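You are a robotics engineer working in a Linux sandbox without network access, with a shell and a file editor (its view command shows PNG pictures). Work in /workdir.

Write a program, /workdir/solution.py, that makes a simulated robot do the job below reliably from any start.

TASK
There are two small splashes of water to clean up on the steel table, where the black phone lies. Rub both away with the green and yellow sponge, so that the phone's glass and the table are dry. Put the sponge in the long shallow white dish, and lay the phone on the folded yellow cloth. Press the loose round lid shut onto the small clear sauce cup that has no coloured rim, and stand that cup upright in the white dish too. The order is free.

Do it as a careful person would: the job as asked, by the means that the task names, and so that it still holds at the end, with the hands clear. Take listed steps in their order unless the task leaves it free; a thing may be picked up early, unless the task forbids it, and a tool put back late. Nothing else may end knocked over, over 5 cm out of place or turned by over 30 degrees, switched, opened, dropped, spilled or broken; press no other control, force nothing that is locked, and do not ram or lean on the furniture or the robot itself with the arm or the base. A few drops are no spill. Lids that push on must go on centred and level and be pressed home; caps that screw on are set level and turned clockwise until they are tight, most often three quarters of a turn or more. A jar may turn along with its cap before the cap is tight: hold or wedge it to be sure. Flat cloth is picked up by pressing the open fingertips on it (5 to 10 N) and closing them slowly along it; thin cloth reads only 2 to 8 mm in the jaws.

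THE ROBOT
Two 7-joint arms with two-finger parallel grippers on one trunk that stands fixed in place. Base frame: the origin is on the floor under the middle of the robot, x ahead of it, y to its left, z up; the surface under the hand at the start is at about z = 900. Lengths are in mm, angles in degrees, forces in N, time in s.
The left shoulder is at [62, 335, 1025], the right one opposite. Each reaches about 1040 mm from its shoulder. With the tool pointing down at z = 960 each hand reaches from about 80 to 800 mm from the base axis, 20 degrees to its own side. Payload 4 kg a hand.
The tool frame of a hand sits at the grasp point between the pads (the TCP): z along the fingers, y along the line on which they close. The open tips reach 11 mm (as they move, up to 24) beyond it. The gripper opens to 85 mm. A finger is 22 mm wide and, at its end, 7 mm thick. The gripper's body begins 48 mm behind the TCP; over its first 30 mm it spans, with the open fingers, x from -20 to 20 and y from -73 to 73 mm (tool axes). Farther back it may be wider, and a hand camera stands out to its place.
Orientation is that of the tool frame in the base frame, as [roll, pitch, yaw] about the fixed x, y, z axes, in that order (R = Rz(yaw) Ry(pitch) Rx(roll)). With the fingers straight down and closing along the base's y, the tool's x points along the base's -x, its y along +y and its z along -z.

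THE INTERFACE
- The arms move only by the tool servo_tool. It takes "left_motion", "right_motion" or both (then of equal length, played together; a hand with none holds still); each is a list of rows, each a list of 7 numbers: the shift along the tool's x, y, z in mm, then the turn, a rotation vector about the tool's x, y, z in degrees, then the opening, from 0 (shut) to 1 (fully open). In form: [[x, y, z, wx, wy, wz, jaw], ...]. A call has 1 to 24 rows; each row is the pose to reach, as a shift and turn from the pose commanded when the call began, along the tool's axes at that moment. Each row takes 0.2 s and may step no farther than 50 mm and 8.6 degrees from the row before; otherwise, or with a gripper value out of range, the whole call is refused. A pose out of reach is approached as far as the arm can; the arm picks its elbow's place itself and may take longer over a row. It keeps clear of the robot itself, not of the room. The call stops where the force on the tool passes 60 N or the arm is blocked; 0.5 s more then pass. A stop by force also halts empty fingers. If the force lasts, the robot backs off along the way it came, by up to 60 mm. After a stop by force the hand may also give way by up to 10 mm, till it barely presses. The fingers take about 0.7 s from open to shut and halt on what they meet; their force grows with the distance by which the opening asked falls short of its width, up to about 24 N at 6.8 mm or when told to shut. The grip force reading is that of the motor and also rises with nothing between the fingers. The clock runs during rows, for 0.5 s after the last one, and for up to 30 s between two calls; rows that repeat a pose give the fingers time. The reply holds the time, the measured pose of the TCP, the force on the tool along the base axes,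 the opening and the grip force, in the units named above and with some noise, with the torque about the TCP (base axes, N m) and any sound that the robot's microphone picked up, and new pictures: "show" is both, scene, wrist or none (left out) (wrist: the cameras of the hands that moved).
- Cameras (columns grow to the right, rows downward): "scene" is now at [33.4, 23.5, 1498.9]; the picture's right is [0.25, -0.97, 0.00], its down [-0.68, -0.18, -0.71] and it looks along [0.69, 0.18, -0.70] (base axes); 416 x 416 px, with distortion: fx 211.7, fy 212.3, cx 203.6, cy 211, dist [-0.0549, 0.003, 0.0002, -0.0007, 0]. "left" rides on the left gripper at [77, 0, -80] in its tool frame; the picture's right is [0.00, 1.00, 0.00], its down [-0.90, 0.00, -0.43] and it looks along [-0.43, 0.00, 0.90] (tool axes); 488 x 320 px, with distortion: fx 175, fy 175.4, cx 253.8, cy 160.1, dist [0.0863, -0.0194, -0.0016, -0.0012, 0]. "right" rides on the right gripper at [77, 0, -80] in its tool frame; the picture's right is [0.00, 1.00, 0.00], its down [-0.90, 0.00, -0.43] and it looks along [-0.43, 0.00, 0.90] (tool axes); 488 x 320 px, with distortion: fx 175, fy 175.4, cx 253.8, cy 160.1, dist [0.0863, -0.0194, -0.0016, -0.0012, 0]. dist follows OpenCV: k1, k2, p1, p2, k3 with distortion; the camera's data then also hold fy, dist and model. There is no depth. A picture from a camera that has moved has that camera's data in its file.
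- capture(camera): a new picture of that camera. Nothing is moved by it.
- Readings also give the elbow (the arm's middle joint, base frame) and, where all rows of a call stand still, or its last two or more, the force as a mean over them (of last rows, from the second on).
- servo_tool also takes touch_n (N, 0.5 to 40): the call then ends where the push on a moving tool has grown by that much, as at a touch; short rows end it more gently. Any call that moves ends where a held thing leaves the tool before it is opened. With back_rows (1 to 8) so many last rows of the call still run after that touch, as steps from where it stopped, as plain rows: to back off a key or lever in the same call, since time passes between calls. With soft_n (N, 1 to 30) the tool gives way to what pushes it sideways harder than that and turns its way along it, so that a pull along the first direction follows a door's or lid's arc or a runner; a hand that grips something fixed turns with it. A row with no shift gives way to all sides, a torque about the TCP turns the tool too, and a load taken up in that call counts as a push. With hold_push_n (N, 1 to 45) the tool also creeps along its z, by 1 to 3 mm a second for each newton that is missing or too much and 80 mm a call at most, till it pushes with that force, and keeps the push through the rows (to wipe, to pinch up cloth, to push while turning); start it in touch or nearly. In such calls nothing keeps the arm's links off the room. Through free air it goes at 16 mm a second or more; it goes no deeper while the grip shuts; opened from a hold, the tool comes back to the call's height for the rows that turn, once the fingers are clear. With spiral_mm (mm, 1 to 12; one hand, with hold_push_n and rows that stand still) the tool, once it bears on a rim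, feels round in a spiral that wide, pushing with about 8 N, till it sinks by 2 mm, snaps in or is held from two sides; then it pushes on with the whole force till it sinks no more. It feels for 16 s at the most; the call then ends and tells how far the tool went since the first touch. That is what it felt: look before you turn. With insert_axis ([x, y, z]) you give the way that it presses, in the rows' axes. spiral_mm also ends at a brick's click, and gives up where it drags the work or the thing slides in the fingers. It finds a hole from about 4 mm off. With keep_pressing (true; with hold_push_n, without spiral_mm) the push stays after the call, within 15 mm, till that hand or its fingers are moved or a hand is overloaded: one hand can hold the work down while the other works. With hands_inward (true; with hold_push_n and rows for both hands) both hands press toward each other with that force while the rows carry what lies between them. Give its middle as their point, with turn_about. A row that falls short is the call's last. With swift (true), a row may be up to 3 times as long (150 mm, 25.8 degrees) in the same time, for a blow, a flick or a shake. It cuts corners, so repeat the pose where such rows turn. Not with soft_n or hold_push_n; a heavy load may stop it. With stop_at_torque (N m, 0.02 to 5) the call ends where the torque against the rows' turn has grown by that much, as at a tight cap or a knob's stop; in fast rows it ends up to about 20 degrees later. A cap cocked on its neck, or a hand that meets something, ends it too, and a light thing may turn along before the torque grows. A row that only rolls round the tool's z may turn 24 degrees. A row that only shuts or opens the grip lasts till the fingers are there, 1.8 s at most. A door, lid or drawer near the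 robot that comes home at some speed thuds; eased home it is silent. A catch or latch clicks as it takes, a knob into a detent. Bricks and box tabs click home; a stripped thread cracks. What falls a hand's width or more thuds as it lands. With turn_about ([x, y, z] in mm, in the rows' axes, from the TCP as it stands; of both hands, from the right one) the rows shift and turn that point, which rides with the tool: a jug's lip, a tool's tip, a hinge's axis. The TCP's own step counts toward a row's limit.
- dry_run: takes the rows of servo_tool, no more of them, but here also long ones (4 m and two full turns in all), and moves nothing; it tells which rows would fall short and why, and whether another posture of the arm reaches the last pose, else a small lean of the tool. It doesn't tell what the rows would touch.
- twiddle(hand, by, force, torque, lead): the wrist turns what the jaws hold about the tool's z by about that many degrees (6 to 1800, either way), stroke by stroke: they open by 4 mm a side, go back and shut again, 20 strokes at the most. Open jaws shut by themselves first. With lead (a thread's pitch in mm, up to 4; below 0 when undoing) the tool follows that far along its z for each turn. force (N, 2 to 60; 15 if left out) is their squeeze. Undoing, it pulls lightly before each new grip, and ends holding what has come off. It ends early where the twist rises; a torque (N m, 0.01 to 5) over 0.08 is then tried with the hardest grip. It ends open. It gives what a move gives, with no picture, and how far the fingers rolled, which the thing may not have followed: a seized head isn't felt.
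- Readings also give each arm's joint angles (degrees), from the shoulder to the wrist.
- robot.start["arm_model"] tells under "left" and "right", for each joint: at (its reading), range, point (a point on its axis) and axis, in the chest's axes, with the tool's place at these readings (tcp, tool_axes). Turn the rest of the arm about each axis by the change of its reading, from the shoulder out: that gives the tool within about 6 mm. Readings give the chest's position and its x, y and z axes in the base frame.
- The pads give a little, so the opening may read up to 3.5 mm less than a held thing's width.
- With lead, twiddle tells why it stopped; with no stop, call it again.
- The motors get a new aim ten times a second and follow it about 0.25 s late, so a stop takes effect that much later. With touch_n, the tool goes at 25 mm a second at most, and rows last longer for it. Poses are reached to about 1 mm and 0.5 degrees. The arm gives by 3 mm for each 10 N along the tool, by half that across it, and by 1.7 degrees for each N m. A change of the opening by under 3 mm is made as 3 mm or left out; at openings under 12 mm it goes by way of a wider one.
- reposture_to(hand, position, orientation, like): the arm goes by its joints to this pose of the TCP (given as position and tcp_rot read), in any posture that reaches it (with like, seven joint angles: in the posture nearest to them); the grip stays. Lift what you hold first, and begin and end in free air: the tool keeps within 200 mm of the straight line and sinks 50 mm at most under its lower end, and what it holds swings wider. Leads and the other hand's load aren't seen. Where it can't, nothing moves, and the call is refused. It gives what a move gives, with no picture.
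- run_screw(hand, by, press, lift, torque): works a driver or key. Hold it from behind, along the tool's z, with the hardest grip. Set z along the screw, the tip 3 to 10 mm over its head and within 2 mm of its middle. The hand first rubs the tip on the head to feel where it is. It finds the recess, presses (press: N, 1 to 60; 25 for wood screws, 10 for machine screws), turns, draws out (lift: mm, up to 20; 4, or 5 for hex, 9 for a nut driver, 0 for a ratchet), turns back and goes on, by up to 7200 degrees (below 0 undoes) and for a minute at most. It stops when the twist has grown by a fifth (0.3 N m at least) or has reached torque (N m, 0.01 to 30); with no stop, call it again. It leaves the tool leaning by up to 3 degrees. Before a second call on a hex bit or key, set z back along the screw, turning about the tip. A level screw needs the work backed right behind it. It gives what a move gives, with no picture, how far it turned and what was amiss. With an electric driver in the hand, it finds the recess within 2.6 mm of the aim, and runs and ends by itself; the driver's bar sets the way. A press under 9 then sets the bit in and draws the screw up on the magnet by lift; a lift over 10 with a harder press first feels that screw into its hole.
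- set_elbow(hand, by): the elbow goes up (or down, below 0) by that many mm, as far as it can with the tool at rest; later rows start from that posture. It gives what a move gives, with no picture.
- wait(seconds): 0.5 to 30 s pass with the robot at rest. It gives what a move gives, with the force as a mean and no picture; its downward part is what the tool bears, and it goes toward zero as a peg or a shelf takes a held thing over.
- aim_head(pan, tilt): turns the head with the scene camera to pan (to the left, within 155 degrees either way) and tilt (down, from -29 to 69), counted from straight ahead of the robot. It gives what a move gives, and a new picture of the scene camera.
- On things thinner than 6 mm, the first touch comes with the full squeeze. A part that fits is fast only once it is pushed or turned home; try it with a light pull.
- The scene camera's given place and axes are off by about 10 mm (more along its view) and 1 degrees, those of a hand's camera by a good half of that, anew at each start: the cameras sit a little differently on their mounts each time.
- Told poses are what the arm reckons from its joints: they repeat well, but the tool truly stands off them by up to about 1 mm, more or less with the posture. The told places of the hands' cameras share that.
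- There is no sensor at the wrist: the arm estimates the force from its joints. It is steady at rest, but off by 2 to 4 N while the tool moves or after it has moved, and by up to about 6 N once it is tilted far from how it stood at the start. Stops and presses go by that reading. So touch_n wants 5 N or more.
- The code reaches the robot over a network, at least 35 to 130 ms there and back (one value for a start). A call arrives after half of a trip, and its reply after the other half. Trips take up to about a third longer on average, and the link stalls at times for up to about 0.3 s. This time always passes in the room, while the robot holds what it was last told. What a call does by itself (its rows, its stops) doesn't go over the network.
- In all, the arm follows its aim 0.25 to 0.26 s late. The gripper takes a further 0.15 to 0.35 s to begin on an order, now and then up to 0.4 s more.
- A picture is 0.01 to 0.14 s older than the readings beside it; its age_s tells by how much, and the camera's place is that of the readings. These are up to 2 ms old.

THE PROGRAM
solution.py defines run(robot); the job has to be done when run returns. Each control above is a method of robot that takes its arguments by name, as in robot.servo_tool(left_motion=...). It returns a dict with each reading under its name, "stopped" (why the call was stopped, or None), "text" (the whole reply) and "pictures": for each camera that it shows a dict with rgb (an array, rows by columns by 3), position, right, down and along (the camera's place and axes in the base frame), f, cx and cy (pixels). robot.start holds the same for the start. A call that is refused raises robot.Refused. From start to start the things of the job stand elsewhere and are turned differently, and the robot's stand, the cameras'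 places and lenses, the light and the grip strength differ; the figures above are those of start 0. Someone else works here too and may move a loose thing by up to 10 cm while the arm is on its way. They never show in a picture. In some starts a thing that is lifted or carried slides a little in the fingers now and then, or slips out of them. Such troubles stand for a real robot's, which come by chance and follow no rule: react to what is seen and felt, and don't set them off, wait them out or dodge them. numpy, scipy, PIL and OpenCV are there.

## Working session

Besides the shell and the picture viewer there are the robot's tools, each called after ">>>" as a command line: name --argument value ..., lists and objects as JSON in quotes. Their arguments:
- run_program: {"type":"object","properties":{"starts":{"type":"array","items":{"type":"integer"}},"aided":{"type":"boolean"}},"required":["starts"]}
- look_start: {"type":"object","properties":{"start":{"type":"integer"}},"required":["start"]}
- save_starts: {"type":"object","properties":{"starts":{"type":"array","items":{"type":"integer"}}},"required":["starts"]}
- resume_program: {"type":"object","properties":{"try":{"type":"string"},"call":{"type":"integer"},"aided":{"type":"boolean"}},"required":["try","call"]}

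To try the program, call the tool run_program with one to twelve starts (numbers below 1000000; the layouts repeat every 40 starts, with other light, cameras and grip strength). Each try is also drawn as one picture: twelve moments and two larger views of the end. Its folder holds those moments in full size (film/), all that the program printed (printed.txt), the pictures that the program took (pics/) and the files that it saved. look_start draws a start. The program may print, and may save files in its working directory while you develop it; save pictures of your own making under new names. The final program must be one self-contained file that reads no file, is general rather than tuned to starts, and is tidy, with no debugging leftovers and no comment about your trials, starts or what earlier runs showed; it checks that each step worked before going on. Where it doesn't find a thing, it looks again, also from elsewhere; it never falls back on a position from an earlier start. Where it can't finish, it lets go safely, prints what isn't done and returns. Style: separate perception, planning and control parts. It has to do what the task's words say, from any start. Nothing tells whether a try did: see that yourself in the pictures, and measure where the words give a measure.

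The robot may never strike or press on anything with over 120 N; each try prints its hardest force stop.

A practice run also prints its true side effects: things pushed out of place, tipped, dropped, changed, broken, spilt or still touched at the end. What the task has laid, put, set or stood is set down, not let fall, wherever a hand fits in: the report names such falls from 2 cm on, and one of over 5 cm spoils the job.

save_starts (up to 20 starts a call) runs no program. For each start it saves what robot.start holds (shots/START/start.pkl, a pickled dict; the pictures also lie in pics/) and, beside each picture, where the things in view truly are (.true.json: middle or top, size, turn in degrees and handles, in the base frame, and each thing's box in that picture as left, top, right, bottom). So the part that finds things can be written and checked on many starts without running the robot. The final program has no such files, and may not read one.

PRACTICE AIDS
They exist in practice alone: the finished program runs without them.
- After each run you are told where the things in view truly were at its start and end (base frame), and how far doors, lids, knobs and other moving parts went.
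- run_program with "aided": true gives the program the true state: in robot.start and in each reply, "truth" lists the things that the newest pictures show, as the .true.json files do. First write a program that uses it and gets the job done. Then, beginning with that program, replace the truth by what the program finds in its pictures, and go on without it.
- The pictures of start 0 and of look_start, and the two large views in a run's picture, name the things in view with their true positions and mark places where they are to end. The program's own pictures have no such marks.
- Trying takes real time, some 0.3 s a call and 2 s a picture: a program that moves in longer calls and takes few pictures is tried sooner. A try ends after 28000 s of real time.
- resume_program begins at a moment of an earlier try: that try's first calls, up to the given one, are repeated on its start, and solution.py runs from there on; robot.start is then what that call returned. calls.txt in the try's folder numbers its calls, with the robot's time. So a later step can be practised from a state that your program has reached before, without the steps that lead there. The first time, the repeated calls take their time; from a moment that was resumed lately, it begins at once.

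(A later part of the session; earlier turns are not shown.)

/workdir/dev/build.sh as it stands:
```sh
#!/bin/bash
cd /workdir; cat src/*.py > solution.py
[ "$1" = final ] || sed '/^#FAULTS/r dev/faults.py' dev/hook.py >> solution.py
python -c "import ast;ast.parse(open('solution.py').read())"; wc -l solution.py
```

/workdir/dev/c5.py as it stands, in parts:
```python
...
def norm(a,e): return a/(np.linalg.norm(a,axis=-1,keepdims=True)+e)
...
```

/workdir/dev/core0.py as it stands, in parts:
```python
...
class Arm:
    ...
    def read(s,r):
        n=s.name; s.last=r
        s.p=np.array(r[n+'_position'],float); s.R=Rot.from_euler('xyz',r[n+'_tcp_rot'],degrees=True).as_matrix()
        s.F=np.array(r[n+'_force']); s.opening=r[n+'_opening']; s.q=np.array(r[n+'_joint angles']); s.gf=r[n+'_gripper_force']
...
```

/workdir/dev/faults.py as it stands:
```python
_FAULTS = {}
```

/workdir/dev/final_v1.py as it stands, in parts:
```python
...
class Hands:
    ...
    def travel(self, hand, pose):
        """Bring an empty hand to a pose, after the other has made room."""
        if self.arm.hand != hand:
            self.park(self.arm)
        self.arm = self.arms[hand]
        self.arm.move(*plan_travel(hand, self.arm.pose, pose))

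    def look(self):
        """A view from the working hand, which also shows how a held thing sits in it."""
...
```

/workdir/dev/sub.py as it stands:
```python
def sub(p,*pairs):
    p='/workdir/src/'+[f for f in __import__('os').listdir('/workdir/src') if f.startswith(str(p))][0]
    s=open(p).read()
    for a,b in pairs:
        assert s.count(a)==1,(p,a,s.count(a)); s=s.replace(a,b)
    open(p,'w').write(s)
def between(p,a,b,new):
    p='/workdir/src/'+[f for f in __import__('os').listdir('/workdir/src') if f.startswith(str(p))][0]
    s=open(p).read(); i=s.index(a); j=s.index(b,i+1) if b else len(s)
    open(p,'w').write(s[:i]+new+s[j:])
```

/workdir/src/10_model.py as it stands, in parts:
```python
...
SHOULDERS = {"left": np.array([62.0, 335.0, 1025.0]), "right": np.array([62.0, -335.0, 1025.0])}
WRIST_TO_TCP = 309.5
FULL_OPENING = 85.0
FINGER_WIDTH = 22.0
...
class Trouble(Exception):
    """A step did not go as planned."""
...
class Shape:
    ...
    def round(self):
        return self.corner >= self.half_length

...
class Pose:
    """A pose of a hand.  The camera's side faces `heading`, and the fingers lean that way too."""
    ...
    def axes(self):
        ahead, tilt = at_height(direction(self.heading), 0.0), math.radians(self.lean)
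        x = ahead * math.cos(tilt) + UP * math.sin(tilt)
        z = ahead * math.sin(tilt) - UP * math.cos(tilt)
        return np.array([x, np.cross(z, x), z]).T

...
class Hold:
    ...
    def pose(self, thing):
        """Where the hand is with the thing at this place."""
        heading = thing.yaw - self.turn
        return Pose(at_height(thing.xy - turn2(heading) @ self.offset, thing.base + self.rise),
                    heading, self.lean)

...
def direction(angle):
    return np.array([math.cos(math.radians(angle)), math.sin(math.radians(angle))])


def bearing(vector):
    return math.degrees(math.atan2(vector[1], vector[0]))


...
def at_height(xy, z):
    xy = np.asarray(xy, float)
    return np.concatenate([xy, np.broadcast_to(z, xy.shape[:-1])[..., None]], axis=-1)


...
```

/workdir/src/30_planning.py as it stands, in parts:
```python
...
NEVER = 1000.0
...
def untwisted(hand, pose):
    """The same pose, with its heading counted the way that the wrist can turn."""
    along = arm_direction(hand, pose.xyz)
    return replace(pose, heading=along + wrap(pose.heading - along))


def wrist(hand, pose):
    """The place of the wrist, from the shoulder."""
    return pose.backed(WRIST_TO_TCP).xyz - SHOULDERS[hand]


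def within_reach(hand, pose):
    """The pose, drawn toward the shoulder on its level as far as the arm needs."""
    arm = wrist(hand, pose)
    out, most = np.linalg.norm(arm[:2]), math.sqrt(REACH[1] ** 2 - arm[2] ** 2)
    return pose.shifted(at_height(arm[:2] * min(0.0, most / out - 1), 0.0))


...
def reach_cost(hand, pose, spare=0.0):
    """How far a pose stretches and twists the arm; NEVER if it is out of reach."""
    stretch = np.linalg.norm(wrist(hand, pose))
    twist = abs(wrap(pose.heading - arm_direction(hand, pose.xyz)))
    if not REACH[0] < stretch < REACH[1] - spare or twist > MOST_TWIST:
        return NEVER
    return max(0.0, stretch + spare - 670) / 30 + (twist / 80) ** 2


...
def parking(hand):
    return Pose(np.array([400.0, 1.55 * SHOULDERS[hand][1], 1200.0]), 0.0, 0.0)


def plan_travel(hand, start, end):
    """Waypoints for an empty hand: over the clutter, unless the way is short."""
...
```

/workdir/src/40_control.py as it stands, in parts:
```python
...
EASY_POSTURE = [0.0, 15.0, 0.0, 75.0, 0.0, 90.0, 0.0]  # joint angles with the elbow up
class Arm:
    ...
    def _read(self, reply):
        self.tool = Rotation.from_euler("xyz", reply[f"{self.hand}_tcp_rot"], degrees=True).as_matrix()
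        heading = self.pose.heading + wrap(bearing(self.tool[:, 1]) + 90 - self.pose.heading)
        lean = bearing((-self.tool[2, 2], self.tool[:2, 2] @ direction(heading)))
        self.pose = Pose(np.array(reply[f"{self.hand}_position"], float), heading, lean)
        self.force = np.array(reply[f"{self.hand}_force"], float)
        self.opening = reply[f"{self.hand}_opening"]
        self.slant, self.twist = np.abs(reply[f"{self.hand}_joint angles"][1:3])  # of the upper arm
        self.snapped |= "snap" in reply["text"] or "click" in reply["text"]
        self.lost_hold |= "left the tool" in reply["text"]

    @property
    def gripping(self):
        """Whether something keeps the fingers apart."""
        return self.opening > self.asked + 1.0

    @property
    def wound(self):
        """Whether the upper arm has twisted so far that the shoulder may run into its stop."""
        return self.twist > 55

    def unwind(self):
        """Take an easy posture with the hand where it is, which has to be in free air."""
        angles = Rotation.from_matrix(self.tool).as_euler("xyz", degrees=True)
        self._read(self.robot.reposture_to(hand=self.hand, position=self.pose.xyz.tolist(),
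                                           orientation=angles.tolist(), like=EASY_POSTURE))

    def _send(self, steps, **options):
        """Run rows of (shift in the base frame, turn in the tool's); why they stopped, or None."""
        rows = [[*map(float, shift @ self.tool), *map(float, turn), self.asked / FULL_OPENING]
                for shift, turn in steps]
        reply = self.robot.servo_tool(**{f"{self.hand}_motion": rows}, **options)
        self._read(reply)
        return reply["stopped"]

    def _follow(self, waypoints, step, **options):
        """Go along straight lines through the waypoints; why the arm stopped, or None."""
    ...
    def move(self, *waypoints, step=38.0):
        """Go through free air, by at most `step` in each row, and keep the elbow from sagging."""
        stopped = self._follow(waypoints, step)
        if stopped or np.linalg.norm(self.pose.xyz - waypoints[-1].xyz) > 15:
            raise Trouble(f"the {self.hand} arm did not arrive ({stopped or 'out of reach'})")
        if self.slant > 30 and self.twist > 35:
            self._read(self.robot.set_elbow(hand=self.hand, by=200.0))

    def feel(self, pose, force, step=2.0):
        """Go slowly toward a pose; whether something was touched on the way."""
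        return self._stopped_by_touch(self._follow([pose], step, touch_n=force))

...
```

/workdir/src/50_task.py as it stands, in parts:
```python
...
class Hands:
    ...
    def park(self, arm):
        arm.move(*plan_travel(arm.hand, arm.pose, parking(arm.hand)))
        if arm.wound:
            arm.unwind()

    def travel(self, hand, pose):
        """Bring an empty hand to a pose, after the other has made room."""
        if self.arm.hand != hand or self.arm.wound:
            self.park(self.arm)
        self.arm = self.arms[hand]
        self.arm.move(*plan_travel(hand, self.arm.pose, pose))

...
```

```bash
cd /workdir; f() { sed 's/  */ /g; s/\.[0-9]//g; s/\. / /g; s/\.\]/]/g' | cut -c1-140; }; grep right runs/037_start126/joints.txt | awk '$1>85 && $1<157' | grep -v "/lower\|/rub$" | f; echo; grep left runs/037_start130/joints.txt | grep -v "/lower\|/rub$\|fit_lid$" | f | tail -24;  echo; grep right runs/037_start131/joints.txt | grep -v "/lower\|/rub$\|fit_lid$" | awk '$1>120' | f | head -14
```

```text
91 servo right [531 -35 987] [-179 -41 24 ] J [ 30 16 -7 114 51 13 -59] E [ 167 -273 1428] wipe_up/pick/line_up
93 servo right [546 -30 968] [180 -41 24] J [ 32 20 -3 113 57 10 -65] E [ 185 -256 1420] wipe_up/pick/line_up
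95 servo right [568 -20 939] [180 -41 24] J [ 38 25 5 111 62 5 -71] E [ 205 -220 1404 ] wipe_up/pick
96 servo right [572 -17 934] [-180 -40 23] J [ 40 26 7 111 62 4 -72] E [ 207 -210 1400] wipe_up/pick
97 servo right [572 -17 936] [-180 -41 23] J [ 40 26 7 111 62 4 -72] E [ 206 -210 1401] wipe_up/pick
98 servo right [572 -18 967 ] [179 -40 23] J [ 30 23 -7 108 55 13 -62] E [ 207 -251 1410] wipe_up/pick
100 servo right [721 -82 969] [179 -40 0] J [ 24 36 -6 83 47 30 -63] E [ 292 -231 1362] wipe_up/rub_phone/bring/carry
102 servo right [ 784 -196 969] [-179 -41 -0] J [ 6 39 -13 79 41 26 -46] E [ 325 -304 1350] wipe_up/rub_phone/bring/carry
104 servo right [ 785 -196 968] [-179 -41 -0] J [ 6 39 -12 79 42 26 -46] E [ 325 -303 1349] wipe_up/rub_phone/bring/carry
112 servo right [719 -84 969 ] [180 -41 -0] J [ 24 36 -6 84 47 29 -64] E [ 289 -230 1363 ] wipe_up/rub_phone/bring/carry
114 servo right [ 786 -196 968] [179 -41 0] J [ 6 39 -13 79 41 26 -45] E [ 327 -304 1349 ] wipe_up/rub_phone/bring/carry
116 servo right [ 786 -195 969 ] [179 -41 0] J [ 6 39 -13 79 42 26 -45] E [ 327 -304 1349 ] wipe_up/rub_phone/bring/carry
124 servo right [ 549 -156 970] [180 -40 15] J [ 25 13 3 122 51 4 -57] E [ 154 -291 1433] wipe_up/rub_table/carry
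132 servo right [ 548 -155 968] [179 -41 15] J [ 22 14 0 123 68 5 -73] E [ 157 -296 1433] wipe_up/rub_table/carry
140 servo right [ 548 -155 968] [-179 -40 14] J [ 62 17 49 124 101 -11 -110] E [ 129 -215 1423] wipe_up/rub_table/carry
148 servo right [ 548 -156 974] [-180 -40 15] J [ 63 17 52 123 107 -12 -115] E [ 124 -216 1424] wipe_up/bring/carry
149 servo right [585 246 976] [179 -41 81] J [ 49 51 30 58 115 -58 -105] E [ 277 -82 1285] wipe_up/bring/carry
151 servo right [595 381 975] [179 -41 56] J [ 63 65 51 30 120 -54 -159] E [ 240 10 1192] wipe_up/bring/carry
152 set_e right [595 380 975] [179 -41 56] J [ 55 62 16 30 158 -48 -168] E [ 274 -24 1217] wipe_up/bring/carry
154 servo right [594 381 974] [179 -41 56] J [ 55 62 16 29 158 -48 -168] E [ 275 -22 1217 ] wipe_up/bring/carry

2 servo left [ 400 519 1199] [179 -0 -0] J [-56 14 -39 64 9 103 20] E [ 112 420 1433] 
5 servo left [ 395 373 1124] [180 -25 9] J [-65 -20 -36 108 -21 64 23] E [ -8 196 1417] take_stock
7 servo left [ 571 313 1124] [-179 -25 30] J [-121 -29 -98 81 -23 68 -11] E [ 159 143 1389 ] take_stock
9 servo left [ 400 520 1198] [179 0 -0] J [-170 -20 -111 63 -20 107 51] E [ 208 291 1417] take_stock
10 repos left [ 400 521 1198] [179 -0 -0] J [-22 11 10 65 -2 103 32] E [ 136 367 1437 ] take_stock
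11 servo left [ 656 134 1122] [180 -25 -25] J [12 26 -6 64 -0 64 7] E [ 241 297 1403] take_stock
13 servo left [ 530 92 1124] [179 -25 -74] J [ -1 20 -24 73 -12 72 57] E [ 206 339 1419 ] take_stock
15 servo left [ 367 182 1123] [179 -25 -20] J [ -6 -16 -23 109 -8 59 5 ] E [ -58 322 1428] take_stock
17 servo left [ 399 519 1202 ] [-179 0 0] J [-23 11 7 65 -1 103 30] E [ 133 367 1437 ] take_stock
67 servo left [694 -18 998] [-180 -25 -29] J [24 42 -9 59 8 53 -3] E [ 320 220 1337] stow_cup/pick/line_up
69 servo left [703 -21 977] [-180 -26 -29] J [23 44 -9 59 8 50 -3] E [ 330 215 1327 ] stow_cup/pick/line_up
71 servo left [718 -29 943] [-180 -26 -29] J [24 48 -9 57 8 48 -3] E [ 347 206 1305 ] stow_cup/pick
72 servo left [720 -30 936] [180 -26 -30] J [24 49 -9 57 8 47 -3 ] E [ 352 204 1301] stow_cup/pick
74 servo left [720 -30 936] [180 -26 -30] J [24 49 -9 57 8 47 -3 ] E [ 352 204 1301] stow_cup/pick
75 servo left [720 -30 971] [-180 -26 -30] J [24 47 -9 53 8 53 -2] E [ 345 207 1308] stow_cup/pick
77 servo left [720 -30 978] [-180 -26 -30] J [24 47 -9 53 8 54 -2] E [ 344 208 1310 ] stow_cup/bring/carry
78 servo left [555 339 979] [-179 -25 2] J [ -1 13 -0 110 1 30 -2] E [ 159 338 1434] stow_cup/bring/carry
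80 servo left [558 340 971] [-179 -25 2] J [ -1 14 -0 110 1 28 -2] E [ 167 338 1432 ] stow_cup/bring/carry
82 servo left [558 339 971] [-179 -25 2] J [ -1 14 -0 110 2 28 -3 ] E [ 167 338 1432 ] stow_cup/bring/carry
85 servo left [558 339 940] [-179 -25 2] J [ -0 17 -0 113 2 23 -3] E [ 187 337 1426] stow_cup/set_down
86 servo left [ 527 339 1003] [-179 -26 2] J [ -1 8 -0 112 1 33 -2] E [ 120 337 1440] stow_cup/set_down
88 servo left [ 400 519 1199] [179 -0 -0] J [-20 11 12 65 -3 103 32] E [ 136 364 1437] wipe_up/pick/line_up
195 servo left [ 511 288 1043] [-180 -25 -5] J [ 1 4 -4 108 -0 42 1 ] E [ 91 335 1443] check/inspect
199 servo left [ 400 518 1199 ] [179 0 -0] J [-19 11 13 65 -2 103 32 ] E [ 135 363 1436] 

123 servo right [ 521 -165 968 ] [179 -41 105] J [-39 61 -79 84 21 68 74] E [ 337 -571 1228] wipe_up/rub_table/carry
124 set_e right [ 521 -165 967] [179 -41 105] J [-11 36 -13 85 -33 73 119] E [ 304 -385 1362] wipe_up/rub_table/carry
132 servo right [ 521 -163 968] [-179 -41 104] J [-11 36 -13 85 -32 73 118] E [ 305 -386 1361] wipe_up/rub_table/carry
140 servo right [ 521 -163 969] [179 -41 105 ] J [-11 36 -13 85 -32 73 118] E [ 304 -386 1363] wipe_up/rub_table/carry
148 servo right [ 521 -163 975 ] [-179 -41 105 ] J [-11 36 -14 84 -32 74 117] E [ 301 -386 1364] wipe_up/bring/carry
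149 servo right [569 221 973] [179 -41 45] J [ 60 40 23 78 -32 25 22] E [ 200 -92 1343] wipe_up/bring/carry
151 servo right [573 351 974] [179 -40 46] J [ 66 56 33 46 -31 42 5] E [ 209 -8 1253 ] wipe_up/bring/carry
153 servo right [572 351 975] [-179 -41 46] J [ 65 56 32 47 -31 41 7 ] E [ 210 -12 1256] wipe_up/bring/carry
156 servo right [573 350 939] [179 -40 46] J [ 66 58 31 50 -31 36 7] E [ 211 -5 1245 ] wipe_up/set_down
157 servo right [541 317 992] [-179 -41 46] J [ 69 48 31 61 -29 35 8] E [ 177 -37 1302] wipe_up/set_down
159 servo right [ 470 -169 973 ] [179 -25 22] J [ 66 9 52 120 -20 29 22] E [ 98 -263 1439] stow_phone/check_dry
161 servo right [ 447 -106 1001] [179 -25 3] J [ 98 16 72 113 -6 37 -21] E [ 52 -207 1426] stow_phone/check_dry
163 servo right [ 402 -520 1197] [-179 0 0 ] J [101 -31 86 66 33 111 -1] E [ 112 -535 1388 ] stow_phone/check_dry
164 set_e right [ 402 -520 1197] [-179 0 0 ] J [113 -15 130 66 11 103 20] E [ 116 -418 1432] stow_phone/check_dry
```

```bash
cd /workdir; python3 dev/kin.py | head -2; python3 - <<'E'
import sys; sys.path.insert(0,'dev')
from sub import *
sub('10',
('''WRIST_TO_TCP = 309.5
''','''UPPER_ARM, FOREARM, WRIST_TO_TCP = 420.8, 314.3, 309.5
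'''))
sub('30',
('''def within_reach(hand, pose):''','''def wrist_bend(hand, pose):
    """The angle between the forearm and the fingers, with the elbow up."""
    arm = wrist(hand, pose)
    stretch = np.linalg.norm(arm)
    dip = math.acos((FOREARM ** 2 + stretch ** 2 - UPPER_ARM ** 2) / (2 * FOREARM * stretch))
    slope = math.asin(arm[2] / stretch) - dip
    forearm = at_height(math.cos(slope) * direction(bearing(arm)), math.sin(slope))
    return math.degrees(math.acos(min(1.0, forearm @ pose.axes[:, 2])))


def within_reach(hand, pose):'''),
('''    """How far a pose stretches and twists the arm; NEVER if it is out of reach."""
''','''    """How far a pose stretches and twists the arm; NEVER if it is out of reach.

    A nearly straight wrist counts too, because it may flip over.
    """
'''),
('''    return max(0.0, stretch + spare - 670) / 30 + (twist / 80) ** 2
''','''    return (max(0.0, stretch + spare - 670) / 30 + (twist / 80) ** 2
            + max(0.0, 22 - wrist_bend(hand, pose)) / 10)
'''))
between('40','''    @property
    def wound(self):''','''    def _send(self''','''    @property
    def wound(self):
        """Whether the shoulder or the wrist has turned over, so that it may run into its stop."""
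        return abs(self.joints[2]) > 55 or self.joints[5] < 0

    @property
    def sagging(self):
        """Whether the elbow has swung down to one side."""
        return abs(self.joints[1]) > 30 and abs(self.joints[2]) > 35

''')
sub('40',
('''        self.slant, self.twist = np.abs(reply[f"{self.hand}_joint angles"][1:3])  # of the upper arm
''','''        self.joints = reply[f"{self.hand}_joint angles"]
'''),
('''        """Go through free air, by at most `step` in each row, and keep the elbow from sagging."""
        stopped = self._follow(waypoints, step)
        if stopped or np.linalg.norm(self.pose.xyz - waypoints[-1].xyz) > 15:
''','''        """Go through free air, by at most `step` in each row, and keep the elbow up."""
        stopped, end = self._follow(waypoints, step), waypoints[-1]
        if stopped or np.linalg.norm(self.pose.xyz - end.xyz) > 15 or abs(self.tool - end.axes).max() > 0.1:
'''),
('''        if self.slant > 30 and self.twist > 35:
            self._read(self.robot.set_elbow(hand=self.hand, by=200.0))
''','''        if self.sagging:
            self._read(self.robot.set_elbow(hand=self.hand, by=200.0))

    def unwind(self, pose):
        """Go by the joints to a pose in free air, into an easy posture; whether there was a way."""
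        angles = Rotation.from_matrix(pose.axes).as_euler("xyz", degrees=True)
        try:
            reply = self.robot.reposture_to(hand=self.hand, position=pose.xyz.tolist(),
                                            orientation=angles.tolist(), like=EASY_POSTURE)
        except self.robot.Refused:
            return False
        self.pose = pose
        self._read(reply)
        return True
'''))
sub('50',
('''        arm.move(*plan_travel(arm.hand, arm.pose, parking(arm.hand)))
        if arm.wound:
            arm.unwind()
''','''        """Raise an empty hand and bring it aside, unwinding the arm on the way if it needs that."""
        raised, *way = plan_travel(arm.hand, arm.pose, parking(arm.hand))
        arm.move(raised)
        if not (arm.wound and arm.unwind(way[-1])):
            arm.move(*way)
'''),
('''        if self.arm.hand != hand or self.arm.wound:
            self.park(self.arm)
        self.arm = self.arms[hand]
''','''        if self.arm.hand != hand:
            self.park(self.arm)
        self.arm = self.arms[hand]
        if self.arm.wound:
            self.park(self.arm)
'''))
E
sed -n 1,95p src/40_control.py; awk 'length>105' src/*.py; dev/build.sh; python3 - <<'E'
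import numpy as np, re
exec(open('/workdir/src/10_model.py').read()); exec(open('/workdir/src/30_planning.py').read())
for xyz,h,l,j in [((548,-155,968),15,41,5),((572,-17,934),23,41,4),((558,339,971),2,25.5,28),((400,519,1199),0,0,103),((786,-196,968),0,41,26),((521,-165,967),105,41,73)]:
    print(j, round(wrist_bend('right' if xyz[1]<100 else 'left',Pose(np.array(xyz,float),h,l))))
E
```

```text
left 420.72597970650685 314.41897207388746 309.5000161550884 584.1148003603402
right 420.7613218916396 314.43081910016394 309.50027463638867 600.9908568356094
# ======================================================================================
# Control
# ======================================================================================

EASY_POSTURE = [0.0, 15.0, 0.0, 75.0, 0.0, 90.0, 0.0]  # joint angles with the elbow up


class Arm:
    """One arm with its gripper and camera."""

    def __init__(self, robot, hand):
        self.robot, self.hand = robot, hand
        roll = robot.start[f"{hand}_joint angles"][6] * (1 if hand == "right" else -1)
        self.pose = Pose(np.zeros(3), arm_direction(hand, robot.start[f"{hand}_position"]) + roll, 0.0)
        self.asked = FULL_OPENING
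        self.snapped = self.lost_hold = False
        self._read(robot.start)

    def _read(self, reply):
        self.tool = Rotation.from_euler("xyz", reply[f"{self.hand}_tcp_rot"], degrees=True).as_matrix()
        heading = self.pose.heading + wrap(bearing(self.tool[:, 1]) + 90 - self.pose.heading)
        lean = bearing((-self.tool[2, 2], self.tool[:2, 2] @ direction(heading)))
        self.pose = Pose(np.array(reply[f"{self.hand}_position"], float), heading, lean)
        self.force = np.array(reply[f"{self.hand}_force"], float)
        self.opening = reply[f"{self.hand}_opening"]
        self.joints = reply[f"{self.hand}_joint angles"]
        self.snapped |= "snap" in reply["text"] or "click" in reply["text"]
        self.lost_hold |= "left the tool" in reply["text"]

    @property
    def gripping(self):
        """Whether something keeps the fingers apart."""
        return self.opening > self.asked + 1.0

    @property
    def wound(self):
        """Whether the shoulder or the wrist has turned over, so that it may run into its stop."""
        return abs(self.joints[2]) > 55 or self.joints[5] < 0

    @property
    def sagging(self):
        """Whether the elbow has swung down to one side."""
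        return abs(self.joints[1]) > 30 and abs(self.joints[2]) > 35

    def _send(self, steps, **options):
        """Run rows of (shift in the base frame, turn in the tool's); why they stopped, or None."""
        rows = [[*map(float, shift @ self.tool), *map(float, turn), self.asked / FULL_OPENING]
                for shift, turn in steps]
        reply = self.robot.servo_tool(**{f"{self.hand}_motion": rows}, **options)
        self._read(reply)
        return reply["stopped"]

    def _follow(self, waypoints, step, **options):
        """Go along straight lines through the waypoints; why the arm stopped, or None."""
        poses, last, turn_step = [], self.pose, min(7.0, 2 + step / 6)
        for pose in waypoints:
            turn = abs(pose.heading - last.heading) + abs(pose.lean - last.lean)
            count = math.ceil(max(np.linalg.norm(pose.xyz - last.xyz) / step, turn / turn_step))
            poses += [last.toward(pose, (index + 1) / count) for index in range(count)]
            last = pose
        for first in range(0, len(poses), 22):
            stopped = self._send([(pose.xyz - self.pose.xyz,
                                   Rotation.from_matrix(self.tool.T @ pose.axes).as_rotvec(degrees=True))
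                                  for pose in poses[first:first + 22]], **options)
            if stopped:
                return stopped
        return None

    def move(self, *waypoints, step=38.0):
        """Go through free air, by at most `step` in each row, and keep the elbow up."""
        stopped, end = self._follow(waypoints, step), waypoints[-1]
        if stopped or np.linalg.norm(self.pose.xyz - end.xyz) > 15 or abs(self.tool - end.axes).max() > 0.1:
            raise Trouble(f"the {self.hand} arm did not arrive ({stopped or 'out of reach'})")
        if self.sagging:
            self._read(self.robot.set_elbow(hand=self.hand, by=200.0))

    def unwind(self, pose):
        """Go by the joints to a pose in free air, into an easy posture; whether there was a way."""
        angles = Rotation.from_matrix(pose.axes).as_euler("xyz", degrees=True)
        try:
            reply = self.robot.reposture_to(hand=self.hand, position=pose.xyz.tolist(),
                                            orientation=angles.tolist(), like=EASY_POSTURE)
        except self.robot.Refused:
            return False
        self.pose = pose
        self._read(reply)
        return True

    def feel(self, pose, force, step=2.0):
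        """Go slowly toward a pose; whether something was touched on the way."""
        return self._stopped_by_touch(self._follow([pose], step, touch_n=force))

    def touch_down(self, pose, spare):
        """Feel down to a pose and up to `spare` below it; whether something was touched."""
        return (self.feel(pose.shifted(10 * UP), 6.0, step=5.0)
        if stopped or np.linalg.norm(self.pose.xyz - end.xyz) > 15 or abs(self.tool - end.axes).max() > 0.1:
1822 solution.py
5 6
4 9
28 29
103 103
26 23
73 77
```

```bash
cd /workdir; python3 - <<'E'
import sys; sys.path.insert(0,'dev')
from sub import *
between('40','''    def move(self''','''    def feel(self''','''    def _change_posture(self, control, **arguments):
        """Call a control that gives the arm another posture; whether it found a way."""
        try:
            self._read(control(hand=self.hand, **arguments))
        except self.robot.Refused:
            return False
        return True

    def is_at(self, pose):
        return np.linalg.norm(self.pose.xyz - pose.xyz) < 15 and abs(self.tool - pose.axes).max() < 0.1

    def move(self, *waypoints, step=38.0):
        """Go through free air, by at most `step` in each row, and keep the elbow up."""
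        stopped = self._follow(waypoints, step)
        if stopped or not self.is_at(waypoints[-1]):
            raise Trouble(f"the {self.hand} arm did not arrive ({stopped or 'out of reach'})")
        if self.sagging:
            self._change_posture(self.robot.set_elbow, by=200.0)

    def unwind(self, pose):
        """Go by the joints to a pose in free air, into an easy posture, if there is a way."""
        angles = Rotation.from_matrix(pose.axes).as_euler("xyz", degrees=True)
        if self._change_posture(self.robot.reposture_to, position=pose.xyz.tolist(),
                                orientation=angles.tolist(), like=EASY_POSTURE):
            self.pose = untwisted(self.hand, self.pose)

''')
sub('50',
('''        if not (arm.wound and arm.unwind(way[-1])):
            arm.move(*way)
''','''        if arm.wound:
            arm.unwind(way[-1])
        if not arm.is_at(way[-1]):
            arm.move(*way)
'''))
E
awk 'length>105' src/*.py; dev/build.sh
```

```text
1830 solution.py
```

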